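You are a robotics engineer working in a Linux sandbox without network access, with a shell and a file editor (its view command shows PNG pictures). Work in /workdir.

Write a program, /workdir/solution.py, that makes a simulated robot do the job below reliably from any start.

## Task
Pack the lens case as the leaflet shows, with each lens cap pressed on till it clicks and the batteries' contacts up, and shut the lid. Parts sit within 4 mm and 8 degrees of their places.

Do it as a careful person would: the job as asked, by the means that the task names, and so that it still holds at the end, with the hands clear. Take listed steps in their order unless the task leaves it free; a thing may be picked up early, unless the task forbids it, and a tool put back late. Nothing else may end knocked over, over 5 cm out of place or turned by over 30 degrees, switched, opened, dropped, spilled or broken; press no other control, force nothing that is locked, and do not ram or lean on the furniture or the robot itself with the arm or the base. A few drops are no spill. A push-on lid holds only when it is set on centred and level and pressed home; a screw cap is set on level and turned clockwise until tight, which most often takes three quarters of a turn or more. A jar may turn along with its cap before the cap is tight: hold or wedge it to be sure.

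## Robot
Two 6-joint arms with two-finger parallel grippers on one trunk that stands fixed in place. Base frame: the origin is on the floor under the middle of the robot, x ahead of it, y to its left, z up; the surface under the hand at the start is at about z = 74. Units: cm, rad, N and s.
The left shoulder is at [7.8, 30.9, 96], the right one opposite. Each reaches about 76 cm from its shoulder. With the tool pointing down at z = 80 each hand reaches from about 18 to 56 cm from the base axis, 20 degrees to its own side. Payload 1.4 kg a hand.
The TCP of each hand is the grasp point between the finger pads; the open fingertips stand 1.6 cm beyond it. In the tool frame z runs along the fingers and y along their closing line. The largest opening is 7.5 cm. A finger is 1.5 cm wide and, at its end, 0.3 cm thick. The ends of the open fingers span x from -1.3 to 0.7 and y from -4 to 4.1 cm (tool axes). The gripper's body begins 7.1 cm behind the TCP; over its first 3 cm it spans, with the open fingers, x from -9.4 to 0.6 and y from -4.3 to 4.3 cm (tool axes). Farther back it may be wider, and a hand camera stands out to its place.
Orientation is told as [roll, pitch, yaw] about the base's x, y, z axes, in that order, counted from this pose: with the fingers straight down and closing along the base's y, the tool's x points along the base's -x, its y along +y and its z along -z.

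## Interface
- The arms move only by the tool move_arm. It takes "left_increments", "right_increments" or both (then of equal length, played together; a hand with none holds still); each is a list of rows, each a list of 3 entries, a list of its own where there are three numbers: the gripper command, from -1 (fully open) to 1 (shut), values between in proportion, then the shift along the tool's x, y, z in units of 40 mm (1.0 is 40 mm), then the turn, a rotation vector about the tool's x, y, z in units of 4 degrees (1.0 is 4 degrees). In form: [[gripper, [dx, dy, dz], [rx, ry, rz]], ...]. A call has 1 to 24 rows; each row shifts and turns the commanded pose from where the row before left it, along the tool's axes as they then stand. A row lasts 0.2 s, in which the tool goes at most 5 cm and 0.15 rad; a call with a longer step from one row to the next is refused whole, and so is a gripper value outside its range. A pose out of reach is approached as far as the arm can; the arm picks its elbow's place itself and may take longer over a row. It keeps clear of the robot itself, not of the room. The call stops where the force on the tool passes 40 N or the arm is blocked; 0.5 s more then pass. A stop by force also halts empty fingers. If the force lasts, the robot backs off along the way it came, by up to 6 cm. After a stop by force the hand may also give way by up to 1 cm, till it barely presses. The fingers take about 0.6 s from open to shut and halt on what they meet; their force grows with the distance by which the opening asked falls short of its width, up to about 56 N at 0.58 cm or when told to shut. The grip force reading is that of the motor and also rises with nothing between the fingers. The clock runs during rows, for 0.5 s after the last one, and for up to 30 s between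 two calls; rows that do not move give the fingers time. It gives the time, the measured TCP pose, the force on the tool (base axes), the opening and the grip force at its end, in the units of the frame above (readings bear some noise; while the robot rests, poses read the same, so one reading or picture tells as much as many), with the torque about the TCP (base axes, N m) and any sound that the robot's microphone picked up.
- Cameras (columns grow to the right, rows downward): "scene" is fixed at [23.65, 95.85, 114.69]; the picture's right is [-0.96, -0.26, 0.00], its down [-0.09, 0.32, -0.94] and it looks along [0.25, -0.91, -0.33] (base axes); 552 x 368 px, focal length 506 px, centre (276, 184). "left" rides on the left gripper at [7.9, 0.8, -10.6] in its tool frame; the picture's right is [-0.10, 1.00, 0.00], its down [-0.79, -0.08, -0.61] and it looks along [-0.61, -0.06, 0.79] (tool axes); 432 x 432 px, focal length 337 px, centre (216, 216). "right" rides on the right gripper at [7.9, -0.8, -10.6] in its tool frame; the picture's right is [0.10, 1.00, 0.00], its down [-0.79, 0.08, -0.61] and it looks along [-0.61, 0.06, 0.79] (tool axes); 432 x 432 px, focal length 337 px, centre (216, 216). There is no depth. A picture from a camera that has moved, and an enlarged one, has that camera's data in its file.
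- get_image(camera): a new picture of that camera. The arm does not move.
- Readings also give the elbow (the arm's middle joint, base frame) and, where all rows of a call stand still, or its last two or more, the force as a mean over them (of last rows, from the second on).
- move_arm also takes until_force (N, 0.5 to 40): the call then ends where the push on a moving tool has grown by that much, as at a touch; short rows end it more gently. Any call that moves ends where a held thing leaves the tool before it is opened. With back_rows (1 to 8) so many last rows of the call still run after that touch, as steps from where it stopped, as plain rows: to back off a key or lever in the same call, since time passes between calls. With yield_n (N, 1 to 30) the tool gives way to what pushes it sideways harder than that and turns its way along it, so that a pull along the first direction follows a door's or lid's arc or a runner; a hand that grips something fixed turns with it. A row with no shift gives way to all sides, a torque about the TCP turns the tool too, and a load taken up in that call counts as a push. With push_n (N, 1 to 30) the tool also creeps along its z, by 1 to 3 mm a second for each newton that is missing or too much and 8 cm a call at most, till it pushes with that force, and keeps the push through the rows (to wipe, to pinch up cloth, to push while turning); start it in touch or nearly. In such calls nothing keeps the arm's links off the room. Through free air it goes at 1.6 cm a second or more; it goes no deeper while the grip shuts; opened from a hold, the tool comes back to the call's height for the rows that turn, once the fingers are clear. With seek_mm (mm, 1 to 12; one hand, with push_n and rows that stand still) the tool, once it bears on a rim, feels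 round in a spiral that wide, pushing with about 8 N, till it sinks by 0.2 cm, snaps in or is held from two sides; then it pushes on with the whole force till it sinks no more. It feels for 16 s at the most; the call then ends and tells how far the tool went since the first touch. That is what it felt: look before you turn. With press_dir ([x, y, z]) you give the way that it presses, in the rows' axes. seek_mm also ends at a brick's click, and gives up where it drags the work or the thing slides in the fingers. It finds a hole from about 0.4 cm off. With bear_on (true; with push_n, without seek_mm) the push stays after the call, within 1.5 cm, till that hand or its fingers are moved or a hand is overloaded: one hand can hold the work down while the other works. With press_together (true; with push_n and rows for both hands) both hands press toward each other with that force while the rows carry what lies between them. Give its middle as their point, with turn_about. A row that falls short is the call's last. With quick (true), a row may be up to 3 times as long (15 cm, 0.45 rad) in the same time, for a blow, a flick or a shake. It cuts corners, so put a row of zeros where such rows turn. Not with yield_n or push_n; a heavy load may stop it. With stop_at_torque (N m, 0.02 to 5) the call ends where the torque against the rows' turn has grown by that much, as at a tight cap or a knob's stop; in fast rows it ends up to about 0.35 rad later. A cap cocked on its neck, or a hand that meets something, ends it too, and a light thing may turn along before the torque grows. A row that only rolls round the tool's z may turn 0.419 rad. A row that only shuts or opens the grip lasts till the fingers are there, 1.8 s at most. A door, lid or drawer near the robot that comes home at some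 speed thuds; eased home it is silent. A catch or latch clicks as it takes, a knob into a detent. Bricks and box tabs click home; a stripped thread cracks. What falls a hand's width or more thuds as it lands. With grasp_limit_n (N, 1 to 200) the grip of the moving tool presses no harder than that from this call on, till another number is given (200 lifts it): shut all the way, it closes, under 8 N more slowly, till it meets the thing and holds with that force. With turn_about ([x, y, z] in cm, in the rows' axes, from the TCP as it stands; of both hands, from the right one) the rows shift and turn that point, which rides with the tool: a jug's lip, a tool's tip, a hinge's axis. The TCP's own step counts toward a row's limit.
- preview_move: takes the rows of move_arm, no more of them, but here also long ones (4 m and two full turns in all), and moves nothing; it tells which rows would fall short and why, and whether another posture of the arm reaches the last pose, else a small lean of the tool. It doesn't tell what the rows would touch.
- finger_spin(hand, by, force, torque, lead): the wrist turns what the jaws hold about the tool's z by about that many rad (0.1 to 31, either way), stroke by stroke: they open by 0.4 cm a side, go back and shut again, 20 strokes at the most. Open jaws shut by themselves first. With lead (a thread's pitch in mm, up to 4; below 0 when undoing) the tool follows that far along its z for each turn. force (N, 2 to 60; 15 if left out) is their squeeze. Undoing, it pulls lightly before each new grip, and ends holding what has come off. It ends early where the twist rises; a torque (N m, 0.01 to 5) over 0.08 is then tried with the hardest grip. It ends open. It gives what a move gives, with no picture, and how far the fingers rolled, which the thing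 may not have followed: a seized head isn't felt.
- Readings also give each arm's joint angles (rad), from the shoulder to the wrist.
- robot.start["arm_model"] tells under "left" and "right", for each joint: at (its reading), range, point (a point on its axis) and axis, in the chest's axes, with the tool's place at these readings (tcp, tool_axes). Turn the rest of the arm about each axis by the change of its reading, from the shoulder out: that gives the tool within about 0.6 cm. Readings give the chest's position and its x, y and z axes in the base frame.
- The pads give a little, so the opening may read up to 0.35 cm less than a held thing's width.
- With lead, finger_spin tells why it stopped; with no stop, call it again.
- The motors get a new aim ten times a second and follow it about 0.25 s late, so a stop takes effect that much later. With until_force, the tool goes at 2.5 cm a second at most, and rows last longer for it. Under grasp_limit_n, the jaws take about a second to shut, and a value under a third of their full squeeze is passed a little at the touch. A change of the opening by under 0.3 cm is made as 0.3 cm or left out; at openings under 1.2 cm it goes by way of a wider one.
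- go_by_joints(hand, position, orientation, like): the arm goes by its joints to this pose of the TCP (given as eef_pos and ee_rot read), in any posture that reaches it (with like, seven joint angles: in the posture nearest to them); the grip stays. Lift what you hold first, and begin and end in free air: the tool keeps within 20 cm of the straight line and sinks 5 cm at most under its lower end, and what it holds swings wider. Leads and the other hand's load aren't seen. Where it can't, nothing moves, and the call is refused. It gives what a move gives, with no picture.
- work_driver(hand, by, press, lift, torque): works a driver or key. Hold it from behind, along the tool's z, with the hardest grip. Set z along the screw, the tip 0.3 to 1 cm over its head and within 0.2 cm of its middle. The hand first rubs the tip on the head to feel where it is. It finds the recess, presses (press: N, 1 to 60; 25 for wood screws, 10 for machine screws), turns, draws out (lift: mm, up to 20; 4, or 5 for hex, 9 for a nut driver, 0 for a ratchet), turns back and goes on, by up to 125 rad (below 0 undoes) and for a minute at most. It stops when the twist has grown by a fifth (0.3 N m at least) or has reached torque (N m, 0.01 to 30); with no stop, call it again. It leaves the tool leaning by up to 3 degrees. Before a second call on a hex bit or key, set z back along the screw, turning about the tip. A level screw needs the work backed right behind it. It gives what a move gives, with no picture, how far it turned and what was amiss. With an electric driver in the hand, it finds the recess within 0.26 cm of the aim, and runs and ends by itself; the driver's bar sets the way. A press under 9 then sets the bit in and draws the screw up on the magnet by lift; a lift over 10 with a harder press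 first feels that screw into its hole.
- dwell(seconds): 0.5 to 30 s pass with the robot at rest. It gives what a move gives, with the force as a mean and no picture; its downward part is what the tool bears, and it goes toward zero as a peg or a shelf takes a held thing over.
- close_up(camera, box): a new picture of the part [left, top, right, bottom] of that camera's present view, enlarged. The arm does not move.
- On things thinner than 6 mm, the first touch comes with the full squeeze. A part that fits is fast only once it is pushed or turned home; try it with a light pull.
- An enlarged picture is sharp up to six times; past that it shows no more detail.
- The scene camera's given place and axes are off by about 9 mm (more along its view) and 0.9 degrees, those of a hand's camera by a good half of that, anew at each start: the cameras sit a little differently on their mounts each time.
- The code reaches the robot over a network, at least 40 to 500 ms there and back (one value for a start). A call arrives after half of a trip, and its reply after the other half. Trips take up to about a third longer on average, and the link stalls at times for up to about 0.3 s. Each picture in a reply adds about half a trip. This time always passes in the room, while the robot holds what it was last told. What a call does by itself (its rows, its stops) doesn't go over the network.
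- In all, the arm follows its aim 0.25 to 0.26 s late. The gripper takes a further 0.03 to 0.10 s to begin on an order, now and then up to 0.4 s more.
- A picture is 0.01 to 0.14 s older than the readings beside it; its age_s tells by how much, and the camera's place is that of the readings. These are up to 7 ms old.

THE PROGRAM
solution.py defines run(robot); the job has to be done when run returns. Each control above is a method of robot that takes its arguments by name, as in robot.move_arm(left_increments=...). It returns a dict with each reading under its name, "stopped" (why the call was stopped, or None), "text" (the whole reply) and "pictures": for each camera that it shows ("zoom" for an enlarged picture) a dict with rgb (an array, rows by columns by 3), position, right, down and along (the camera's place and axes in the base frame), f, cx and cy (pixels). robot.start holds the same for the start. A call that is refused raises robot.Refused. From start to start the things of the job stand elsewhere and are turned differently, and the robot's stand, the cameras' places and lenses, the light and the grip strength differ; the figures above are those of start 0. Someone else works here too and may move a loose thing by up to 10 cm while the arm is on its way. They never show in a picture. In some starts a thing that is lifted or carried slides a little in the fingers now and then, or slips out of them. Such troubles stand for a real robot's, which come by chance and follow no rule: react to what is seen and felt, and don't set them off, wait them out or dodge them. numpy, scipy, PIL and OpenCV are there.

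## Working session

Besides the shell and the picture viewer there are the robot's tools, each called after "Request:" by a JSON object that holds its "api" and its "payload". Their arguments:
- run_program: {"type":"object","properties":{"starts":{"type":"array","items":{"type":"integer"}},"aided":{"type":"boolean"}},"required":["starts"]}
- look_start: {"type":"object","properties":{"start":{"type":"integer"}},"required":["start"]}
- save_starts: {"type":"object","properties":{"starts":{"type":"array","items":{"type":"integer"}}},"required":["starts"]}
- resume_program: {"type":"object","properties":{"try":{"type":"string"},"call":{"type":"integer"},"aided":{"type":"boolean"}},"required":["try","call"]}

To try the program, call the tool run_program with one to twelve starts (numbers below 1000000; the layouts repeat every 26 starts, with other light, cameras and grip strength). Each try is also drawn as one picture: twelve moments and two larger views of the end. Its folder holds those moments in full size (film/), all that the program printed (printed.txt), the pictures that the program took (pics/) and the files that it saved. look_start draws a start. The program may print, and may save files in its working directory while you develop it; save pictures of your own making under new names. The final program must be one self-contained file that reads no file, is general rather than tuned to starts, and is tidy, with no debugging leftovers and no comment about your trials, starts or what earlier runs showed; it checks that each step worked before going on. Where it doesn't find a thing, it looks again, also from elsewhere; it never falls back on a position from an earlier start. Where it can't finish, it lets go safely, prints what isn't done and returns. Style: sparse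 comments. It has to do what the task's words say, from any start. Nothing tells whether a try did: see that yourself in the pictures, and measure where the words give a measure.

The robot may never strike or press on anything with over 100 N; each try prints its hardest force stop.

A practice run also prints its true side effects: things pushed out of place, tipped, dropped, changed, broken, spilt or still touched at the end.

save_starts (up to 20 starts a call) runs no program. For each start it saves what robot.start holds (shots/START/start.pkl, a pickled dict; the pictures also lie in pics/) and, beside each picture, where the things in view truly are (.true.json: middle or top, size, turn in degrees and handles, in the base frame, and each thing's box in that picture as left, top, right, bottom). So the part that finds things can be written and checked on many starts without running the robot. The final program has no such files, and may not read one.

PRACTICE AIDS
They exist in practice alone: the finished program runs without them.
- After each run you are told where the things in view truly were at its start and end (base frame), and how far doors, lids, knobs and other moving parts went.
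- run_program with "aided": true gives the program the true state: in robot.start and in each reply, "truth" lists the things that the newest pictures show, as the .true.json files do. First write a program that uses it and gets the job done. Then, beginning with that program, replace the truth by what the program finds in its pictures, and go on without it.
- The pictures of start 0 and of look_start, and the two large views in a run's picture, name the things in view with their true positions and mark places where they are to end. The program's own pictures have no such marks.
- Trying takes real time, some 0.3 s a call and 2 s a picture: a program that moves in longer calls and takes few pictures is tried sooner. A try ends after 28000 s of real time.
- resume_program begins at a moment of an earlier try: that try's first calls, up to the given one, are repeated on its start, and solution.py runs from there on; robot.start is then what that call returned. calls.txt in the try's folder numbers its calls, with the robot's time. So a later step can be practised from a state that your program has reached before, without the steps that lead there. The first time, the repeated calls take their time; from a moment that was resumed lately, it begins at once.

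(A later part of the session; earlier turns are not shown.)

```bash
cd /workdir; cat src/h_plan.py src/i_hands.py
```

```text
# Choosing grips. A grip is the tool's pose in the part's frame; grips are tabled by yaw and by tilt of the hand.

TILTS = np.radians(np.arange(-16, 57, 8))
BITE = {'lens': 0.95, 'cap': 1.15, 'filter': 1.3, 'battery': 1.5}
SQUEEZE = {'lens': 40, 'cap': 50, 'filter': 25, 'battery': 35}
Carry = namedtuple('Carry', 'cost arm part grip pose seat')


def cheapest(options):
    return min(options, key=lambda option: option[0])


def grips(part):
    yaws = np.arange(0, 2 * np.pi - 0.01, np.pi / 2 if part.period else np.pi / 10)
    pad = part.size[2] - BITE[part.kind] + 0.5 * np.cos(TILTS) + 0.65 * np.abs(np.sin(TILTS))
    return turn(2, yaws)[:, None] @ shift(z=pad) @ turn(1, -TILTS) @ DOWN @ shift(z=-1.1)


def breadth(part, grip):
    if part.period:
        return np.abs(grip[..., :2, 1]) @ part.size[:2]
    return part.size[0] - 0.62 * (part.kind == 'lens') + 0 * grip[..., 0, 0]


def hover(tool, height):
    """The tool drawn back, halfway between straight up and along its fingers."""
    way = EZ - tool[..., :3, 2]
    return shift(*np.moveaxis(way / way[..., 2:] * np.asarray(height)[..., None], -1, 0)) @ tool


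def hover_height(tool):
    return np.maximum(TABLE + 8.6 - tool[..., 2, 3], 3.5)


def strain(arm, stations, solids, width):
    """How awkward it is to work through each column of tool poses; infinite where it can't be done."""
    q = arm.joints(np.array(stations))
    room, cost = slack(q).min(0), np.full(q.shape[1:-1], np.inf)
    for opening in np.unique(np.round(width, 1)):
        rows = (room > 0.03) & (np.round(width, 1) == opening)
        if rows.any():
            gap, height = np.moveaxis(arm.gaps(q[:, rows], solids, opening).min(0), -1, 0)
            cost[rows] = np.where((gap > 0.3) & (height > 0.15), 0.5 / np.clip(gap, 0.3, 2), np.inf)
    tilt = np.arccos(np.clip(-stations[0][..., 2, 2], -1, 1))
    return cost + 0.06 / (np.abs(room) + 0.04) + (tilt / 0.6) ** 2 + 0.4 * q[0, ..., 4] ** 2 + 0.12 * q[0, ..., 5] ** 2


def pick_strain(arm, part, pose, solids):
    tool = pose @ grips(part)
    stations = [tool, shift(z=2.5) @ tool] + [hover(tool, k * hover_height(tool)) for k in (0.5, 1)]
    return strain(arm, stations, solids, np.minimum(breadth(part, grips(part)) + 1.7, 7.5))


def rise(part):
    return 3.0 if part.kind == 'cap' else DEPTH + 3.5


def place_strain(arm, part, pose, solids):
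    tool = pose @ grips(part)
    cost = strain(arm, [shift(z=k * rise(part)) @ tool for k in (0, 0.5, 1)], solids, breadth(part, grips(part)) + 1.0)
    if part.kind == 'cap':
        # A hand that gives way sideways when it presses down would drag the cap off centre.
        q = arm.joints(tool)
        give = (fk(arm.side, loaded(arm.side, q, EZ)) - fk(arm.side, q))[..., :3, 3]
        cost += (np.arccos(unit(give)[..., 2]) / 0.55) ** 2
    return cost


def best_carry(arm, part, picks, places, pose, seat=None):
    """The cheapest grip that suits both ends, with the part turned in its place as that needs."""
    count = len(picks)
    total = picks[:, None] + places[None]
    if part.period:
        total[(np.arange(count)[:, None] + np.arange(count)) % 2 == 1] = np.inf
    # A part that has given trouble is tried with other grips.
    pick, place, tilt = np.unravel_index((total + part.failures * RANDOM.random(total.shape)).argmin(), total.shape)
    return Carry(total[pick, place, tilt], arm, part, grips(part)[pick, tilt], pose @ turn(2, (place - pick) * 2 * np.pi / count), seat)


def free_spots(world, part, solids, count):
    """Random poses on the table with room around them, and how much."""
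    (front, right), (_, left) = world.table
    spots = flat(*RANDOM.uniform([front + 5.5, right + 2, -np.pi], [56, left - 2, np.pi], (count, 3)).T)
    room = np.min([s.distance(spots[:, :3, 3] + EZ * z) for s in solids for z in (1, 5)], 0) - part.size[:2].max() / 2
    return spots[room > 2.5], room[room > 2.5]


# Swinging the lid: the open fingers straddle its edge and ride along with it.

Swing = namedtuple('Swing', 'cost arm way goal')
LID_PLAY = 5 * DEG


def straddle(edge, heading, slant, roll):
    """The tool in the lid's frame, pointing along heading in the lid's plane and by slant down through it."""
    half, sin, cos = LID_DEPTH / 2, np.abs(np.sin(slant)), np.cos(slant)
    depth = half * sin + 1.7
    aside = np.sign(slant) * ((half + depth * sin) / cos - half * cos) / 2
    frame = shift(edge[..., 0], edge[..., 1], half) @ turn(2, heading) @ turn(1, slant)
    return frame @ shift(depth - 1.6, 0, aside) @ turn(1, np.pi / 2) @ turn(2, roll)


def lid_angles(way, start, goal, gap, count):
    """From the angle start to goal, but no lower than where the led point is gap above the case."""
    return np.linspace(start, np.maximum(goal, -gap / way[..., 1]), count, axis=-1)


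def lid_path(case, way, angles):
    """Tool poses at the lid's angles. A way holds the point on the edge, its inward heading, the hand's own
    heading and slant at the start and at the end, and its roll."""
    x, y, inward, veer0, veer1, slant0, slant1, roll = [c[..., None] for c in np.moveaxis(way, -1, 0)]
    share = np.clip((LID_OPEN - angles) / (LID_OPEN - 0.15), 0, 1)
    return lid_frame(case, angles) @ straddle(np.stack([x, y], -1), inward + veer0 + (veer1 - veer0) * share,
                                              slant0 + (slant1 - slant0) * share, roll)


def plan_lid(arm, world, case, start, goal, skip=()):
    """The cheapest way for this arm to lead the lid from one angle to another."""
    edges = [(x, -LID_LENGTH, np.pi / 2) for x in (-13, -9, -5, 5, 9, 13)] + [(-15.5, -15, 0), (15.5, -15, np.pi)]
    k, *rest = grid(range(len(edges)), span(0.9, 0.3), span(0.9, 0.3), span(0.6, 0.2), [0.45, 0.58], [-np.pi / 2, np.pi / 2])
    ways = np.c_[(np.array(edges)[k], *rest)]
    ways = ways[slack(arm.joints(lid_path(case, ways, np.full((1, 1), max(start, goal)))[:, 0])) > 0.04]
    angles = lid_angles(ways, start, goal, 2.2, 7)[:, [0, *range(7), 6]]
    tools = lid_path(case, ways, angles) @ shift(z=-5 * np.r_[1, np.zeros(7), goal > 0])
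    q = arm.joints(tools)
    room = slack(q).min(1)
    cost = 0.1 / (np.abs(room) + 0.05) + np.square(ways[:, 3:6]).sum(1) + np.abs(np.diff(q, axis=1)).max((1, 2))
    solids, hand = world.solids(('lid', *skip), case) + STAND, hand_balls(7.5)
    for best in np.split(np.argsort(np.where(room > 0.04, cost, np.inf))[:min(700, (room > 0.04).sum())], [40, 200]):
        for station in range(8, -1, -1):
            if len(best):
                points = apply(inv(lid_frame(case, angles[best, station])) @ tools[best, station], hand[:, :3])
                lid = np.min([s.distance(points + HINGE * EY) - hand[:, 3] for s in case_solids(shift(), 0)[2:]], (0, 2))
                rest = arm.gaps(q[best, station], solids, 7.5)
                best = best[(rest > [0.1 if station > 6 else 0.5, 1]).all(1) & (lid > 0.1)]
        if len(best):
            return Swing(cost[best[0]], arm, ways[best[0]], goal)
    return Swing(np.inf, arm, None, goal)


# Sliding the case: the shut fingers stand in an empty pocket and pull. It trails like a sledge.

CASE_CENTRE, CASE_GYRATION, PIN_DEPTH = np.array([0, 2.0]), 13.0, 1.8
Drag = namedtuple('Drag', 'arm pocket way length poses')


def trail(case, pocket, ways, steps):
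    """The case's pose after each centimetre for which the pocket is pulled along each of the ways."""
    point, yaw, poses = (case @ np.r_[pocket, 0, 1])[:2], np.full(len(ways), yaw_of(case)), []
    lever = pocket - CASE_CENTRE
    for step in range(1, steps + 1):
        r = turn(2, yaw)[:, :2, :2] @ lever
        yaw = yaw + (r[:, 0] * ways[:, 1] - r[:, 1] * ways[:, 0]) / (CASE_GYRATION ** 2 + lever @ lever)
        poses.append(flat(*(point + step * ways).T, yaw, FOAM) @ shift(*-pocket))
    return np.stack(poses, 1)


def pin_poses(arm, point):
    """Tool poses, by roll and tilt, with the shut fingers' ends at a point of the foam's plane, sunk into it."""
    heading = np.arctan2(point[1] - 30 * arm.side, point[0] - 6)
    lean = flat(*point[:2], heading, FOAM - PIN_DEPTH) @ turn(2, span(0.5, 0.5))[:, None] @ turn(1, -TILTS[1:-1])
    return lean[:, :, None] @ DOWN @ turn(2, span(1.6, 0.8)) @ shift(z=-1.6)


def pin_strain(arm, world, case, pocket, skip=()):
    tool = pin_poses(arm, case @ np.r_[pocket, 0, 1])
    stations = [hover(tool, height) for height in (PIN_DEPTH + 1, PIN_DEPTH + 5)]
    cost = strain(arm, stations, world.solids(skip, case) + STAND, np.zeros(tool.shape[:-2]))
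    return np.where(slack(arm.joints(tool)) > 0.03, cost, np.inf)


def outline(thing):
    """Upright discs (x, y, radius, height) that stand for a thing seen from above."""
    if thing.kind == 'rack':
        points = apply(thing.pose, oblong(0, 0, 0, *thing.size[:2] - 1, 1.5)[0])
        return np.array([[x, y, 0.7, 2] for x, y, _ in points])
    radius = (norm(thing.size[:2]) if thing.period else thing.size[0]) / 2
    return np.array([[*thing.pose[:2, 3], radius, thing.size[2] + 0.5]])


def clearance(cases, discs):
    """How far each disc stays from the case, its handle and its open lid, for many poses of the case."""
    x, y, _ = np.moveaxis(apply(inv(cases), discs[:, :3]), -1, 0)
    back = np.where(discs[:, 3] <= 2, HINGE + 0.5, HINGE + 3.7 + 0.33 * discs[:, 3])
    boxes = (np.abs(x) - 15.5, np.maximum(y - back, -8.7 - y)), (np.abs(x) - 4.8, np.abs(y + 9.4) - 2)
    return np.min([np.hypot(np.maximum(a, 0), np.maximum(b, 0)) for a, b in boxes], 0) - discs[:, 2]


# Taking things and putting them down.

class Hands(Lookout):
    def pick(self, carry):
        arm, part, grip = carry.arm, carry.part, carry.grip
        self.use(arm)
        across, expected = breadth(part, grip), part.pose
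        arm.set_width(min(across + 1.7, 7.5), grasp_limit_n=SQUEEZE[part.kind])
        tool = expected @ grip
        arm.travel(arm.joints(hover(tool, hover_height(tool))))
        pose = self.inspect(arm, part)
        if pose is None:
            self.lose(part)
        if norm(pose[:2, 3] - expected[:2, 3]) > 1:
            raise Trouble(f'the {part.name} has moved')
        tool = pose @ grip
        arm.go(hover(tool, BITE[part.kind] + 0.6))
        arm.settle(hover(tool, BITE[part.kind] + 0.6), 0.25, 0.4)
        arm.go(tool, 0.6)
        for higher in (0, 0.25, 0.5):
            arm.settle(shift(z=higher) @ tool, 0.15, 0.12)
            arm.set_width(0, 6)
            misfit = arm.width - across + 0.1
            if abs(misfit) < 0.35:
                break
            arm.set_width(min(across + 1.7, 7.5), 3)
            if misfit < 0.4 - across:
                self.world.empty.append(pose[:2, 3])
                self.lose(part)
            # Only a lens that was taken by its wider ring is worth another try, a little higher.
            if part.kind != 'lens' or not 0 < misfit < 1 or higher > 0.4:
                raise Trouble(f'the grip on the {part.name} failed')
        # The closing fingers centre the part and square it up.
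        arm.hold = arm.first_hold = from_twist(to_twist(inv(arm.tool) @ tool) * [1, 0, 1, 0, 1, 0]) @ inv(grip)
        arm.held, arm.held_width = part, arm.width
        arm.go(shift(z=2.5) @ arm.tool, 0.5)
        self.check_hold(arm)

    def lose(self, part):
        thing = self.world.rack if part.kind == 'filter' else part
        self.lost, thing.pose = thing.pose[:3, 3], None
        raise Trouble(f'the {thing.name} is not where it was')

    def check_hold(self, arm, view=None):
        """Finds how the part sits in the fingers; it may have slid or swung about the pads."""
        part = arm.held
        view = view or self.view(arm, part.solid(arm.tool @ arm.hold).corners(0.6))
        x, z, pitch = grid(span(0.66, 0.06), span(1.2, 0.06) - 0.24, span(24 * DEG, 1.5 * DEG))
        holds = shift(x, 0, z + 1.1) @ turn(1, pitch) @ shift(z=-1.1) @ arm.first_hold
        unlikely = 0.09 * np.log1p((x * x + z * z) / 0.16 + (pitch / 0.06) ** 2)
        hold = holds[np.argmax(match(view, part.close, view.tool @ holds, 0.06) - unlikely)]
        R = np.kron(np.eye(2), hold[:3, :3])
        fit = Fit(view, part.close, inv(arm.mount) @ hold, (0.14, 0.08, 0.05),
                  R.T @ doubt(0.05, 0.06, 0.05, 0.015, 0.01, 0.015) @ R)
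        if fit.support > 0.6:
            arm.hold = arm.mount @ fit.pose
        part.pose = arm.tool @ arm.hold

    def tool_for(self, arm, pose, planned):
        """The tool's pose that puts the held part at pose, turned as near to the planned one as the part allows."""
        tool = pose @ inv(arm.hold)
        error = wrap(yaw_of(planned @ turn(2, np.pi / 2)) - yaw_of(tool @ turn(2, np.pi / 2)))
        return pose @ turn(2, error - wrap(error, arm.held.period) if arm.held.period else error) @ inv(arm.hold)

    def sight(self, arm, seat):
        """The held part's place, as the hand's camera has it from here."""
        world, part = self.world, arm.held
        part.pose = arm.tool @ arm.hold
        case = world.see_case(self.view(arm).without([part.solid()]))
        if case is None:
            self.unseen += 1
            case = world.case
        if part.kind != 'cap':
            self.check_hold(arm)
            return case @ seat
        lens = world.part('lens', part.colour)
        lens.pose = case @ lens.seat
        view = self.view(arm, np.vstack([part.solid().corners(0.4), DEPTH * EZ + lens.solid().corners(0.3)[:20]]))
        self.check_hold(arm, view)
        view = view.without([part.solid()])
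        fit = Fit(view, world.unhidden(view, lens.model, lens.pose, (lens, part)) or lens.model, inv(view.pose) @ lens.pose,
                  (0.35, 0.2, 0.1, 0.06), doubt(0.15, 0.15, 0.04, 0.003, 0.003, 0.001))
        return (fit.world if fit.support > 0.5 else lens.pose) @ inv(lens.seat) @ seat

    def insert(self, carry):
        world, arm, part = self.world, carry.arm, carry.part
        depth = CAP_DEPTH if part.kind == 'cap' else DEPTH
        goal, self.unseen = world.case @ carry.seat, 0

        def target(up):
            return shift(z=up) @ self.tool_for(arm, goal, carry.pose @ carry.grip)

        def height():
            return (inv(goal) @ arm.tool @ arm.hold)[2, 3]

        arm.travel(arm.joints(target(rise(part))))
        goal = self.sight(arm, carry.seat)
        for attempt, nudge in enumerate((0, 0, -0.2, 0.2, 0)):
            if slack(arm.joints(target(0))) < 0 or lean_of(inv(carry.pose @ carry.grip) @ target(0)) > 12 * DEG:
                raise Trouble(f'the {part.name} has swung in the fingers')
            arm.go(target(depth + 1))
            arm.settle(target(depth + 1), 0.2, 0.3)
            goal = shift(*nudge * unit(arm.tool[:3, 0] * [1, 1, 0])) @ self.sight(arm, carry.seat)
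            if self.unseen > attempt + 1:
                world.case_lost = True
                raise Trouble('the case is not where it was')
            arm.go(target(depth + 0.45), 0.3)
            arm.settle(target(depth + 0.45), 0.1, 0.2)
            if (self.press_on if part.kind == 'cap' else self.slide_in)(arm, target, height):
                arm.line(shift(z=-0.2) @ arm.tool, 0.6)
                self.let_go(arm, 1.0)
                part.seat = carry.seat
                arm.go(shift(z=4) @ arm.tool)
                return self.check_seat(arm, part)
            arm.line(arm.tool, 0.6)
            arm.go(shift(z=depth + 1.2 - height()) @ arm.tool, 0.5)
            self.check_hold(arm)
        raise Trouble(f'the {part.name} does not go in')

    def check_seat(self, arm, part):
        world = self.world
        seated = world.case @ part.seat
        view = self.view(arm, part.solid(seated).corners(1.0))
        poses = seated @ shift(*grid(span(0.48, 0.08), span(0.48, 0.08), np.arange(-0.4, DEPTH + 0.3, 0.1)))
        scores = match(view, world.unhidden(view, part.close, seated, (part,)) or part.close, poses, 0.08)
        return view, poses, scores

    def slide_in(self, arm, target, height):
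        """Lowers the part into its pocket; one that catches on the rim is wiggled."""
        arm.line(target(DEPTH - 1.8), 0.25)
        for radius in (0.3, 0.55):
            if height() > DEPTH - 0.7:
                arm.play([shift(*aside) @ arm.aim for aside in circle(0, 0, 0, radius, 8)[0]] + [arm.aim])
        if height() < DEPTH - 0.7:
            arm.line(target(-0.7), 0.3)
        if 0.5 <= height() < DEPTH - 0.7:
            arm.push(target(0), -6 * EZ)
        return height() < 0.5

    def press_on(self, arm, target, height):
        """Presses straight down till the cap clicks; one that stays on the lens's rim is felt round it first."""
        arm.heard = ''
        arm.line(target(CAP_DEPTH - 0.5), 0.2)
        arm.push(target(height()), -5 * EZ)
        if height() > CAP_DEPTH - 0.35:
            down = {'press_dir': (-arm.tool[2, :3]).tolist()}
            if arm.play([], 3, push_n=12, seek_mm=4, **down):
                arm.play([shift(z=-0.3 * k) @ arm.aim for k in (1, 2, 3)], 0, until_force=0.5)
        for force in (11, 17, 24):
            if 'snap' not in arm.heard and height() < CAP_DEPTH - 0.35:
                arm.push(target(height()), -force * EZ)
        return 'snap' in arm.heard

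    def let_go(self, arm, room):
        arm.set_width(min(arm.width + room, 7.5), 2)
        arm.held.pose, arm.held = arm.tool @ arm.hold, None
        arm.aim = fk(arm.side, arm.q)

    def set_down(self, carry):
        arm, part = carry.arm, carry.part

        def target(up):
            return shift(z=up) @ self.tool_for(arm, carry.pose, carry.pose @ carry.grip)

        arm.travel(arm.joints(target(2.5)))
        self.check_hold(arm)
        arm.go(target(0.6), 0.6)
        arm.settle(target(0.6), 0.4, 0.25)
        arm.line(target(-0.7), 0.25)
        arm.line(shift(z=-0.15) @ arm.tool, 0.4)
        self.let_go(arm, 1.8)
        part.pose = level(part.pose, TABLE)
        arm.go(hover(arm.tool, hover_height(arm.tool)), 0.7)
        if self.inspect(arm, part) is None:
            self.lose(part)

    def carry(self, carry):
        self.pick(carry)
        (self.set_down if carry.seat is None else self.insert)(carry)

    def drag(self, drag):
        world, arm = self.world, drag.arm
        self.use(arm)
        arm.set_width(0, 3)
        costs = [pin_strain(arm, world, case, drag.pocket) for case in (world.case, drag.poses[-1])]
        choice = np.unravel_index(np.argmin(sum(costs)), costs[0].shape)

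        def pin(way):
            return pin_poses(arm, (world.case @ np.r_[drag.pocket, 0, 1])[:2] + way * drag.way)[choice]

        def gone():
            return (arm.tool @ shift(z=1.6) - pin(0) @ shift(z=1.6))[:2, 3] @ drag.way

        arm.travel(arm.joints(hover(pin(0), PIN_DEPTH + 5)))
        world.see_case(self.view(arm))
        arm.go(hover(pin(0), PIN_DEPTH + 0.6), 0.7)
        arm.settle(hover(pin(0), PIN_DEPTH + 0.6), 0.25, 0.3)
        arm.line(hover(pin(0), -0.3), 0.4)
        short = arm.tool[2, 3] - pin(0)[2, 3]
        if short > PIN_DEPTH - 0.6:
            raise Trouble('the fingers do not go into the pocket')
        end, force = drag.length + (1.5 if drag.pocket[1] > 0 else 0.7), 0.0
        for _ in range(30):
            before = gone()
            if before > end - 0.4 or force > 26 or arm.tool[2, 3] > pin(before)[2, 3] + max(short + 0.5, 1.2):
                break
            # Fingers that lean against the way would ride out of the pocket unless they bear down.
            arm.push(pin(min(before + 1.5, end)), force * np.r_[drag.way, min(drag.way @ arm.tool[:2, 2], 0)], 0.7)
            force = max(force + 3 * (min(1.3, end - before) - gone() + before), 0)
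        share = int(np.clip(gone() - end + drag.length - 0.5, 0, len(drag.poses) - 1))
        arm.line(shift(*-0.5 * drag.way) @ arm.tool, 0.7)
        arm.aim = fk(arm.side, arm.q)
        world.calibration.put_case(drag.poses[share], 1.5)
        world.case_lost = True
        arm.go(hover(arm.tool, PIN_DEPTH + 5))

    def find_case(self):
        """Looks for the case where it is thought to be, then all around."""
        world, views = self.world, []
        for arm in sorted(self.arms, key=lambda arm: norm(arm.q - arm.park), reverse=True) * 2:
            self.use(arm)
            points = apply(world.case, CASE_EDGES.place[::5])
            for view in self.view_of(arm, points, ('case',), 30 + 4 * len(views)):
                views.append(view)
                world.calibration.put_case(world.case, 1.5)
                if world.see_case(view) is not None or len(views) > 1 and world.search_case(views):
                    world.case_lost = False
                    return
        raise Trouble('the case was not found')

    def swing(self, swing):
        world, (_, arm, way, goal) = self.world, swing
        self.use(arm)
        arm.set_width(7.5, 3)
        angles = lid_angles(way, world.lid, goal - LID_PLAY * (goal == LID_AJAR), 1.3, int(abs(goal - world.lid) / 0.05) + 2)
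        tools = lid_path(world.case, way, angles)
        arm.travel(arm.joints(tools[0] @ shift(z=-5)))
        for back in (2.5, 0):
            arm.go(tools[0] @ shift(z=-back), 0.7)
            arm.settle(tools[0] @ shift(z=-back), 0.3, 0.3)
        arm.play(fk(arm.side, arm.joints(tools)))
        world.lid = goal
        if goal:
            arm.go(lid_path(world.case, way, np.array([goal]))[0], 0.5)
            arm.go(arm.tool @ shift(z=-5), 0.7)
        else:
            out = -(world.case @ turn(2, way[2]))[:3, 0]
            arm.line(shift(*2.4 * out - 0.3 * EZ) @ tools[-1], 0.2)
            arm.go(shift(*1.2 * out + 6 * EZ) @ arm.tool)
        self.see_lid(arm)

    def see_lid(self, arm):
        world, angles = self.world, np.radians(np.arange(-3, 112, 0.7))
        points = apply(lid_frame(world.case, world.lid), oblong(0, -HINGE, 2, 31, 17.4, 3)[0])
        for distance in (34, 42):
            for view in self.view_of(arm, points, ('case', 'lid', *world.parts), distance):
                scores = match(view, LID_EDGES, lid_frame(world.case, angles), 0.35)
                fit = Fit(view, LID_EDGES, inv(view.pose) @ lid_frame(world.case, angles[scores.argmax()]),
                          (0.6, 0.4, 0.2, 0.1), doubt(0.3, 0.3, 0.2, 0.04, 0.004, 0.012))
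                if fit.support > 0.5 and fit.count > 30:
                    angle = -to_twist(inv(world.case) @ fit.world)[3]
                    world.lid = 0.0 if angle < 3 * DEG else LID_OPEN if angle > LID_OPEN - 4 * DEG else angle
                    return

    def put_back(self, arm):
        """Stands the held part on the table, however it sits in the fingers."""
        part, grip = arm.held, inv(arm.hold)
        solids = self.world.solids((part,)) + STAND
        spots = free_spots(self.world, part, solids, 3000)[0]
        tips = apply(grip, hand_balls(arm.width)[:, :3])[:, 2] - hand_balls(arm.width)[:, 3]
        tool = shift(z=max(0.2 - tips.min(), 0)) @ spots @ grip
        cost = strain(arm, [tool, shift(z=2.5) @ tool, hover(tool, 5)], solids, np.full(len(spots), min(arm.width + 1.8, 7.5)))
        cost += norm(tool[:, :3, 3] - arm.tool[:3, 3]) / 15
        if not np.isfinite(cost).any():
            raise Trouble(f'there is nowhere to put the {part.name}')
        self.set_down(Carry(cost.min(), arm, part, grip, spots[cost.argmin()], None))
```

```bash
cd /workdir; cat src/j_job.py; cat dev/b.sh dev/build.py dev/dbg.py dev/full.py dev/rep.sh dev/ed.py
```

```text
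# Deciding what to do next.

KINDS = 'lens', 'cap', 'filter', 'battery'
LIMIT = {'take': 5.5, 'lens': 4.5, 'cap': 4.5, 'filter': 4.5, 'battery': 4.5, 'lid': 4.0}
Need = namedtuple('Need', 'part strain limit')


def least_strain(picks, places):
    return min(table.min() for table in picks.values()) + min(table.min() for _, _, table in places)


class Planner(Hands):
    def around(self, part, case=None, skip=(), lid=None):
        """The solids to stay clear of while handling a part; a cap is to touch its lens."""
        lenses = [p for p in self.world.parts if part.kind == 'cap' and p.colour == part.colour and p.seat is not None]
        return self.world.solids((part, *skip, *lenses), case, lid) + STAND

    def picks(self, part, pose, solids):
        return {arm: pick_strain(arm, part, pose, solids) for arm in self.arms}

    def places(self, part, case, solids):
        return [(arm, seat, place_strain(arm, part, case @ seat, solids))
                for arm in self.arms for seat in self.world.free_seats(part)]

    def direct(self, part, picks, places, case):
        return cheapest(best_carry(arm, part, picks[arm], table, case @ seat, seat) for arm, seat, table in places)

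    def aside(self, part, case, avoid=()):
        """To the best spot on the table from which to take the part to its seat once the case is at this pose."""
        picks = self.picks(part, part.pose, self.around(part))
        places = self.places(part, case, self.around(part, case, self.world.loose(), LID_OPEN))
        solids = self.world.solids((part,)) + STAND + case_solids(case)
        options = [Carry(np.inf, None, part, None, None, None)]
        for spot, room in list(zip(*free_spots(self.world, part, solids + list(avoid), 800)))[:50]:
            there = self.picks(part, spot, solids)
            first = cheapest(best_carry(arm, part, picks[arm], there[arm], spot) for arm in picks)
            second = min(self.direct(part, there, places, case).cost, 10)
            options.append(first._replace(cost=first.cost + second + 4 / room + norm(spot[:3, 3] - part.pose[:3, 3]) / 80))
        return cheapest(options)

    def next_carry(self, part):
        """Straight to its seat, or first to a spot where the same or the other hand can take it better."""
        solids, case = self.around(part), self.world.case
        picks, places = self.picks(part, part.pose, solids), self.places(part, case, solids)
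        direct = self.direct(part, picks, places, case)
        if direct.cost <= least_strain(picks, places) + {'cap': 1.5, 'filter': 10}.get(part.kind, 3):
            return direct
        relay = self.aside(part, case)
        return direct if direct.cost < relay.cost else relay

    def unblock(self, parts):
        """The carry that takes away a neighbour which keeps the hands from one of these parts."""
        case = self.world.case
        standing = [p for p in self.world.loose() if p.kind != 'filter' and p.pose is not None]
        for part in parts:
            near = sorted(set(standing) - {part}, key=lambda p: norm(p.pose[:2, 3] - part.pose[:2, 3]))[:4]
            for others in [[p] for p in near] + [near]:
                picks = self.picks(part, part.pose, self.around(part, skip=others))
                places = self.places(part, case, self.around(part, skip=others, lid=LID_OPEN))
                if others and np.isfinite(least_strain(picks, places)):
                    keep_out = [Solid(part.pose, (-9, 9), (-9, 9), (0, 6), 9)]
                    carry = cheapest(self.aside(other, case, keep_out) for other in others)
                    if np.isfinite(carry.cost):
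                        return carry
        return None

    def taking(self, part, *lids):
        """The need to reach a part with the lid at one of these angles. The limit allows for a far part's own strain."""
        def strain_at(case):
            return min(table.min() for lid in lids
                       for table in self.picks(part, part.pose, self.around(part, case, self.world.loose(), lid)).values())
        return Need(part, strain_at, max(LIMIT['take'], strain_at(shift(x=500)) + 1.5))

    def placing(self, part, seat):
        earlier = [p for p in self.world.loose() if KINDS.index(p.kind) <= KINDS.index(part.kind)]

        def strain_at(case):
            solids = self.around(part, case, self.world.loose(), LID_OPEN)
            solids += [p.solid(case @ s) for p in earlier for s in p.seats() if norm(s[:2, 3] - seat[:2, 3]) > 1]
            return min(place_strain(arm, part, case @ seat, solids).min() for arm in self.arms)
        return Need(part, strain_at, LIMIT[part.kind])

    def shutting(self):
        def strain_at(case):
            return min(plan_lid(arm, self.world, case, LID_OPEN, 0.0, self.world.loose()).cost for arm in self.arms)
        return Need(None, strain_at, LIMIT['lid'])

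    def swing_to(self, goal):
        return cheapest(plan_lid(arm, self.world, self.world.case, self.world.lid, goal) for arm in self.arms)

    def pull_options(self, case, pockets, discs, least):
        """Every drag from this pose by an arm that reaches a pocket, with the discs that it comes too near."""
        ways = circle(0, 0, 0, 1, 16)[0][:, :2]
        corners = case_solids(shift())[0].corners()
        front = min(apply(self.world.case, corners)[:, 0].min() - 0.5, self.world.table[0, 0] + 0.5)
        for pocket in pockets:
            cost, arm = cheapest((pin_strain(arm, self.world, case, pocket, self.world.loose()).min(), arm) for arm in self.arms)
            if cost < 5:
                poses = trail(case, pocket, ways, 11)
                near = np.logical_or.accumulate(clearance(poses, discs) < least, 1)
                on_table = apply(poses, corners)[..., 0].min(-1) > front
                for k, length in zip(*grid(range(len(ways)), (3, 5, 7, 9, 11))):
                    if on_table[k, length - 1]:
                        yield (Drag(arm, pocket, ways[k], length, poses[k, :length]), near[k, length - 1],
                               cost + 6 * self.bad_pockets.count(tuple(pocket)))

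    def plan_drags(self, needs, spare):
        """The cheapest drags after which all needs are met, and the parts to take out of their way first.
        spare holds the needs to reach those parts that can be taken at present."""
        world, movable = self.world, {need.part for need in spare}
        things = [t for t in world.loose() + [world.rack] if t.pose is not None]
        owners = np.array([t for t in things for _ in outline(t)] + [None] * len(world.leaflet_outline()))
        discs = np.vstack([outline(t) for t in things] + [world.leaflet_outline()])
        least = np.minimum(clearance(world.case, discs) - 0.2, 1.5)
        pockets = {tuple(seat[:2, 3]) for p in world.loose('lens') + world.loose('battery') for seat in world.free_seats(p)}
        heap, order, tried, expanded = [(0.0, 0, (), frozenset(), False)], itertools.count(1), set(), set()

        def cell(case, size):
            return tuple(np.round(np.r_[case[:2, 3], 18 * yaw_of(case)] / size))

        def holds(need, drag):
            return all(need.strain(case) < need.limit - 0.7 for case in drag.poses[:-3:-1])

        def pinned(drag):
            return pin_strain(drag.arm, world, drag.poses[-1], drag.pocket, world.loose()).min() < 5

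        while heap and len(tried) < 2500:
            cost, _, drags, in_way, done = heapq.heappop(heap)
            if done:
                return drags, in_way
            case = drags[-1].poses[-1] if drags else world.case
            if drags and cell(case, 2) not in tried:
                unmet = next((need for need in needs if not holds(need, drags[-1])), None)
                if unmet:
                    needs = [unmet] + [need for need in needs if need is not unmet]
                elif pinned(drags[-1]):
                    buried = {need.part for need in spare if not holds(need, drags[-1])} - in_way
                    heapq.heappush(heap, (cost + 3 * len(buried), next(order), drags, in_way | buried, True))
                else:
                    continue
                tried.add(cell(case, 2))
            if len(drags) < 4 and cell(case, 4) not in expanded and (not drags or pinned(drags[-1])):
                expanded.add(cell(case, 4))
                for drag, near, effort in self.pull_options(case, map(np.array, sorted(pockets)), discs, least):
                    met = frozenset(owners[near]) - in_way
                    if met <= movable and cell(drag.poses[-1], 2) not in tried:
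                        extra = 2.5 + drag.length / 6 + effort / 2 + 3 * len(met)
                        heapq.heappush(heap, (cost + extra, next(order), drags + (drag,), in_way | met, False))
        return None

    def next_move(self):
        """The case is slid till all is in reach, parts behind the lid are fetched with it half lowered, then all is packed."""
        world, case, loose = self.world, self.world.case, self.world.loose()
        if not loose:
            return self.swing_to(0.0)
        known = [p for p in loose if p.pose is not None]
        spare = [need for need in (self.taking(p, LID_OPEN) for p in known) if need.strain(case) <= need.limit]
        shut_in = [p for p in known if p not in [need.part for need in spare]]
        lowered = world.lid if world.lid < 1.4 else LID_AJAR + LID_PLAY
        behind = [n.part for n in (self.taking(p, lowered) for p in shut_in)
                  if n.part.kind != 'filter' and n.strain(case) <= n.limit and n.part.failures < 6]
        if world.lid < LID_OPEN:
            carry = cheapest([Carry(np.inf, *[None] * 5)] + [self.aside(p, case, case_solids(case)) for p in behind])
            carry = carry if np.isfinite(carry.cost) else self.unblock(behind)
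            if carry:
                return carry
            for part in shut_in:
                part.failures += 3
            return self.swing_to(LID_OPEN)
        due = next(world.loose(kind) for kind in KINDS if world.loose(kind))
        needs = [self.taking(p, LID_OPEN) if p.kind == 'filter' else self.taking(p, LID_OPEN, LID_AJAR + LID_PLAY)
                 for p in shut_in + [need.part for need in spare if need.part.kind == 'filter']]
        needs = [need for need in needs if np.isfinite(need.limit)] + [self.shutting()]
        needs += [self.placing(p, seat) for p in {p.name: p for p in loose}.values() for seat in world.free_seats(p)]
        spare = [need for need in spare if need.part.kind != 'filter']
        unmet = [need for need in needs if need.strain(case) > need.limit]
        if len(known) < len(loose) and self.peeks < 1 and np.isfinite(self.swing_to(LID_AJAR).cost):
            self.peeks += 1
            return self.swing_to(LID_AJAR)
        plan = unmet and self.hopeful and self.plan_drags(unmet + [n for n in needs if n not in unmet], spare)
        self.hopeful = self.hopeful and plan is not None
        if plan:
            return self.clear_way(*plan, due)
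        carries = [self.next_carry(p) for p in due if p.pose is not None and p not in behind]
        carry = min(carries, key=lambda carry: carry.cost + 2 * carry.part.failures, default=None)
        if behind and np.isfinite(self.swing_to(LID_AJAR).cost):
            self.hopeful = True
            return self.swing_to(LID_AJAR)
        if carry and np.isfinite(carry.cost):
            return carry
        for need in unmet:
            plan = need.part in due and self.plan_drags([need], spare)
            if plan:
                return self.clear_way(*plan, due)
        if not carries:
            raise Trouble(f'the {due[0].name} was not found')
        return self.unblock([carry.part for carry in carries])

    def clear_way(self, drags, in_way, due):
        """Packs or sets aside one of the parts in the case's way; with none left, the first drag."""
        if not in_way:
            return drags[0]
        swept = [s for drag in drags for case in drag.poses[::2] for s in case_solids(case)]
        options = []
        for part in in_way:
            carry = self.next_carry(part) if part in due else None
            if not (carry and carry.seat is not None and carry.cost < 6
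                    and all(norm(carry.seat[:2, 3] - drag.pocket) > 1 for drag in drags) and part.kind != 'battery'):
                carry = self.aside(part, drags[-1].poses[-1], swept)
            options.append(carry)
        carry = cheapest(options)
        return carry if np.isfinite(carry.cost) else self.unblock(list(in_way))


class Packer(Planner):
    def __init__(self, robot):
        super().__init__(robot)
        self.hopeful, self.move, self.peeks, self.bad_pockets = True, None, 0, []

    def pack(self):
        self.survey()
        world, troubles = self.world, 0
        for _ in range(90):
            try:
                if troubles and self.move is not None:
                    self.recover()
                self.step()
                if not world.loose() and world.lid < 3 * DEG:
                    return
            except Trouble as trouble:
                print(trouble)
                troubles += 1 + 4 * (self.move == 'search')
                if troubles > 20:
                    raise
        raise Trouble('it takes too many steps')

    def step(self):
        world = self.world
        self.move = 'search'
        if world.case_lost:
            self.find_case()
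        if self.lost is not None:
            self.search([t for t in world.loose() + [world.rack] if t.kind != 'filter'], near=self.lost)
            self.lost = None
        move = self.next_move()
        if move is None:
            raise Trouble('the next part is out of reach')
        self.move = move
        if isinstance(self.move, Swing):
            if self.move.way is None:
                raise Trouble('the lid is out of reach')
            self.swing(self.move)
            if any(p.pose is None for p in world.parts):
                self.lost = (world.case @ shift(y=HINGE + 9))[:3, 3]
        else:
            (self.drag if isinstance(self.move, Drag) else self.carry)(self.move)
        self.move = None

    def recover(self):
        """Takes back any push, gets the hand clear, and stands a part that it still holds on the table."""
        if isinstance(self.move, Carry):
            self.move.part.failures += 1
        if isinstance(self.move, Drag):
            self.bad_pockets.append(tuple(self.move.pocket))
        self.move = 'recover'
        for arm in self.arms:
            if norm((arm.q - arm.park) * LEVER) < 4:
                continue
            if arm.held is not None and arm.width < arm.held_width - 0.45:
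                self.lost, arm.held.pose, arm.held = arm.tool[:3, 3], None, None
            arm.line(arm.tool, 0.6)
            if arm.tool[2, 3] < TABLE + 12:
                arm.go(shift(z=3) @ arm.tool, 0.6)
                arm.go(hover(arm.tool, max(TABLE + 12 - arm.tool[2, 3], 0.0)))
            if arm.held is not None:
                self.check_hold(arm)
                self.put_back(arm)

    def withdraw(self):
        for arm in self.arms:
            arm.travel(arm.park)


def run(robot):
    packer = Packer(robot)
    try:
        packer.pack()
        packer.withdraw()
    except Trouble as trouble:
        print('Not finished:', trouble)
# usage: b.sh [state.pkl] [extra appendix...]
cd /workdir; st=$1; [ -n "$st" ] && shift
if [ -n "$st" ] && [ "$st" != - ]; then echo "RESUME='/workdir/runs/$st'" > /tmp/res.py; else echo > /tmp/res.py; fi
python dev/build.py dev/dbg.py dev/full.py /tmp/res.py "$@"
import sys,glob
s=''.join(open(f).read() for f in sorted(glob.glob('/workdir/src/[a-z]_*.py')))
for f in sys.argv[1:]: s+='\n\n'+open(f).read()
open('/workdir/solution.py','w').write(s);print(len(s.splitlines()),'lines')
# ---- development appendix ----
import json as _json, time as _time, pickle as _pickle, traceback as _tb, os as _os
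np.set_printoptions(precision=2,suppress=True,linewidth=200)
class Spy:
    def __init__(s,r): s.r=r;s.start=r.start;s.Refused=r.Refused;s.n=0;s.t=0;s.truth={};s.last=r.start;s.note(r.start)
    def note(s,x):
        s.now=x.get('truth') or getattr(s,'now',[])
        new={}
        if x.get('truth'): print(_json.dumps([s.n,s.t,[{k:t[k] for k in('name','centre','yaw','tilt','foot_top_z','now') if k in t} for t in x['truth']]]),file=open('truth.jsonl','a'))
        for t in x.get('truth') or []: new.setdefault(t['name'],[]).append(t)
        for n,l in new.items():
            s.truth[n]=l+[o for o in s.truth.get(n,[]) if n=='camera battery' and len(l)<2 and norm(np.subtract(o['centre'],l[0]['centre']))>3][:1]
    def __getattr__(s,name):
        def f(**k):
            x=getattr(s.r,name)(**k);s.n+=1;s.t=x.get('t',s.t);s.note(x)
            if 't' in x: s.last=x
            if name!='get_image' and name!='close_up' and JOB is not None:
                for a in JOB.arms:
                    if a.name+'_increments' in k:
                        c=copy.copy(a);c.read(x);rows=k[a.name+'_increments']
                        print(s.n,round(s.t,1),a.name,len(rows),'at',c.tool[:3,3],'off',fk(a.side,c.q)[:3,3]-a.aim[:3,3],'F',c.force,'w',c.width,{q:v for q,v in k.items() if 'incr' not in q},file=open('trace.txt','a'))
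                        if len(k)>1: print('   ',x['text'][:600].replace('\n',' | '),file=open('trace.txt','a'))
            for l in x['text'].splitlines():
                if any(w in l.lower() for w in('sound','heard','click','thud','left the','slip')): log('TEXT',l[:200])
            if x.get('stopped'): log('STOP',x['stopped'][:130])
            if x.get('pictures'): s.pic=list(x['pictures'].values())[0]
            return x
        return f
SPY=None;JOB=None
def log(*a): print(f'[{SPY.n} {SPY.t:.0f}s]',*a,file=open('log.txt','a'))
def tname(t): return {'lens':f'{t.colour}-ringed lens','cap':f'{t.colour} lens cap','battery':'camera battery','rack':'filter rack','filter':f'{t.colour} filter'}[t.kind]
def true_case():
    c=SPY.truth['lens case'][0];return flat(*c['centre'][:2],c['yaw']*DEG,FOAM)@shift(y=1.3)
def true_poses(t): return [flat(*x['centre'][:2],x['yaw']*DEG,x['foot_top_z'][0]) for x in SPY.truth.get(tname(t),[])]
def true_err(t):
    if t.pose is None: return 'none'
    if not true_poses(t) or 'lens case' not in SPY.truth: return '?'
    G=JOB.world.case@inv(true_case());return round(float(min(norm((G@P)[:2,3]-t.pose[:2,3]) for P in true_poses(t))),2)
_vi=View.__init__
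def _v(s,p,a): _vi(s,p,a);s.rgb=np.asarray(p['rgb']);s.n=SPY.n
View.__init__=_v
def snap(v,items,tag):
    im=np.ascontiguousarray((255*(v.rgb/255.)**.7).astype(np.uint8));im[np.isnan(v.log[...,0])&(np.indices(im.shape[:2]).sum(0)%12==0)]=0
    for m,T,idx in items:
        for pts,col in((m.place[m.facing(inv(T)[:3,3])],(255,0,255)),(m.place[idx] if len(idx) else m.place[:0],(0,255,255))):
            uv=v.pixels(apply(T,pts))
            for p in uv[np.isfinite(uv[:,0])]:
                if abs(p).max()<3000: cv2.circle(im,(int((p[0]-.5)*16),int((p[1]-.5)*16)),14,col,-1,16,4)
    cv2.putText(im,f'{v.n} {tag}',(4,424),0,0.5,(255,255,0),1,16);_os.makedirs('dbg',exist_ok=True);cv2.imwrite(f'dbg/{v.n:04d}_{tag.split()[0]}.jpg',im[...,::-1])
_fi=Fit.__init__
def _f(s,view,model,*a,**k): _fi(s,view,model,*a,**k);s.model=model;view.last=s
Fit.__init__=_f
def traced(cls,name,after):
    old=getattr(cls,name)
    def new(s,*a,**k):
        r=old(s,*a,**k);after(s,r,*a,**k);return r
    setattr(cls,name,new)
def _refit(s,r,view,thing,pose,within):
    f=getattr(view,'last',None);tag=f'refit {thing.name} '+(f'm{r.merit:.2f} s{r.support:.2f} moved {r.world[:3,3]-pose[:3,3]}' if r else 'NONE')
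    snap(view,[(f.model,f.pose,f.index)] if f else [],tag);log(' ',tag);dump(view,'refit',part=thing.name,pose=pose,within=within)
traced(World,'refit',_refit)
def save_state(j,fn=None):
    w=j.world;_pickle.dump(dict(x=w.calibration.x,P=w.calibration.P,leaflet=w.leaflet,lid=w.lid,table=w.table,things=[(t.pose,t.seat) for t in w.parts+[w.rack]],truth=SPY.truth,n=SPY.n,
        lens={a.name:a.lens for a in j.arms},grip=[a.grip for a in j.arms],more={k:getattr(j,k,None) for k in('hopeful','peeks')}),open(fn or f'state{SPY.n}.pkl','wb'))
def load_state(cls,robot,fn):
    global SPY,JOB
    S=_pickle.load(open(fn,'rb'));SPY=Spy(robot);SPY.start=dict(robot.start,pictures=S['lens']);SPY.n=S['n'];SPY.truth=S['truth'];JOB=j=cls(SPY);w=j.world
    w.calibration.x,w.calibration.P,w.leaflet,w.lid,w.case_known=S['x'],S['P'],S['leaflet'],S['lid'],True
    w.table=S.get('table',np.array([[25.,-40],[70,40]]))
    for t,(p,k) in zip(w.parts+[w.rack],S['things']):
        t.pose=p;t.seat=None if k is None or k is False else min(t.seats(),key=lambda a:norm((w.case@a-p)[:2,3])) if k is True else k
    for a,g in zip(j.arms,S['grip']): a.grip=g
    j.__dict__.update(S.get('more',{}))
    return j
def dump(v,tag,**k):
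    _os.makedirs('views',exist_ok=True);w=JOB.world
    _pickle.dump(dict(png=cv2.imencode('.jpg',v.rgb,[cv2.IMWRITE_JPEG_QUALITY,97,cv2.IMWRITE_JPEG_SAMPLING_FACTOR,0x111111])[1],f=v.f,centre=v.centre,q=v.q,width=v.width,side=v.arm.side,x=w.calibration.x.copy(),truth=SPY.now,known=SPY.truth,things=[(t.pose,t.seat) for t in w.parts+[w.rack]],lid=w.lid,**k),open(f'views/{v.n:04d}_{tag}.pkl','wb'))
_ch=Hands.check_hold
def _check(s,arm,view=None):
    old=arm.hold;view=view or s.view(arm,arm.held.solid(arm.tool@arm.hold).corners(0.6));r=_ch(s,arm,view);f=view.last;new=arm.hold
    snap(view,[(f.model,f.pose,f.index)],f'hold s{f.support:.2f} n{f.count}');dump(view,'hold',part=arm.held.name,first=arm.first_hold,old=old,new=new)
    d=to_twist(shift(z=-1.1)@new@inv(arm.first_hold)@shift(z=1.1))
    log(f'  hold s{f.support:.2f} n{f.count} w{arm.width} shift',d[:3],'turn',d[3:]/DEG);return r
Hands.check_hold=_check
_sc=World.see_case
def _see(s,view):
    r=_sc(s,view)
    if s.table is not None: dump(view,'case',case=r)
    return r
World.see_case=_see
def _tilt(T): return round(np.degrees(np.arccos(np.clip(-T[2,2],-1,1))))
def _nm(s,m):
    if m is None: return
    if isinstance(m,Drag): log('MOVE drag',m.arm.name,m.pocket,m.way,m.length,'from',s.world.case[:2,3],round(yaw_of(s.world.case)/DEG),'to',m.poses[-1][:2,3],round(yaw_of(m.poses[-1])/DEG))
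    elif isinstance(m,Swing): log('MOVE lid',m.arm.name,round(m.goal/DEG),round(m.cost,1),m.way)
    else: log('MOVE',m.part.name,m.arm.name,'tilt',_tilt(m.grip),'cost',round(m.cost,1),'from',m.part.pose[:2,3],'err',true_err(m.part),'SEAT' if m.seat is not None else f'aside {m.pose[:2,3]}')
_next=Packer.next_move
def _n(s):
    save_state(s);m=_next(s);_nm(s,m);return m
Packer.next_move=_n
def _truth(part,seat):
    if 'lens case' not in SPY.truth or not true_poses(part): return ''
    P=min([inv(true_case()@seat)@P for P in true_poses(part)],key=lambda P:norm(P[:3,3]))
    return f"TRUE {P[:3,3]} yaw {round(wrap(yaw_of(P),np.pi)/DEG) if part.period else 0} tilt {[t['tilt'] for t in SPY.truth[tname(part)]]}"
def _ins(s,r,arm,target,height): log('  IN',r,f'h {height():.2f}',arm.force,_truth(arm.held,s.move.seat))
traced(Hands,'slide_in',_ins);traced(Hands,'press_on',_ins)
traced(Hands,'sight',lambda s,r,arm,seat:log('  sight unseen',s.unseen,'est',(inv(r)@arm.tool@arm.hold)[:3,3],_truth(arm.held,seat)))
traced(Hands,'see_lid',lambda s,r,arm:log('  lid',round(s.world.lid/DEG,1),[t['now'] for t in SPY.truth.get('lens case lid',[])]))
traced(Hands,'find_case',lambda s,r:log('  case',s.world.case[:2,3],round(yaw_of(s.world.case)/DEG),(true_case()[:2,3],round(yaw_of(true_case())/DEG)) if SPY.truth else ''))
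traced(Lookout,'search',lambda s,r,*a,**k:log('  search',r,[(t.name,true_err(t)) for t in s.world.parts+[s.world.rack] if t.seat is None and (true_err(t) in('none',) or true_err(t)!='?' and true_err(t)>0.7)],'leaflet',s.world.leaflet is not None))
def _seat(s,r,arm,part):
    view,poses,scores=r;k=scores.argmax();seated=s.world.case@part.seat;d=(inv(seated)@poses[k])[:3,3]
    snap(view,[(part.close,inv(view.pose)@poses[k],[])],f'seat {scores[k]:.2f}');dump(view,'seat',part=part.name,seat=part.seat)
    log(f'  seat {scores[k]:.2f}',d,_truth(part,part.seat))
traced(Hands,'check_seat',_seat)
traced(World,'measure_table',lambda s,r,v:log('  table',s.table.ravel(),'cal',s.calibration.x[3:]*np.tile([57.3]*6+[1,1,1,57.3,57.3,57.3]*2,2)))
_rec=Packer.recover
def _r(s): log('RECOVER');_rec(s)
Packer.recover=_r
_run=run
def run(robot):
    global SPY,JOB
    SPY=Spy(robot);init=Packer.__init__
    def new(s,r):
        global JOB
        init(s,r);JOB=s
    Packer.__init__=new
    if RESUME:
        j=load_state(Packer,robot,RESUME);Packer.__new__=lambda c,r:j;Packer.__init__=lambda s,r:None;j.survey=lambda:None
    try: _run(SPY)
    except Exception: _tb.print_exc(file=_sys.stdout)
    log('END cpu',round(_time.process_time()))
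import sys as _sys
RESUME=None
_print=print
def print(*a,**k):
    if 'file' not in k and SPY is not None: log('!!',*a)
    _print(*a,**k)
# usage: rep.sh RUNPREFIX : short report
for r in /workdir/runs/$1*; do echo "== $(basename $r) moves $(grep -c MOVE $r/log.txt) retries $(grep -c 'IN False' $r/log.txt) $(tail -1 $r/log.txt)"; grep '!!\|heard: [^s]' $r/log.txt | cut -c1-110 | head -${2:-8}; done
def sub(p,a,b):
    p='/workdir/'+p;s=open(p).read();assert s.count(a)==1,(p,a,s.count(a));open(p,'w').write(s.replace(a,b))
def between(p,a,b,new):
    p='/workdir/'+p;s=open(p).read();i=s.index(a);j=s.index(b,i) if b else len(s);open(p,'w').write(s[:i]+new+s[j:])
```

```bash
cd /workdir; bash dev/b.sh
```

```text
2173 lines
```

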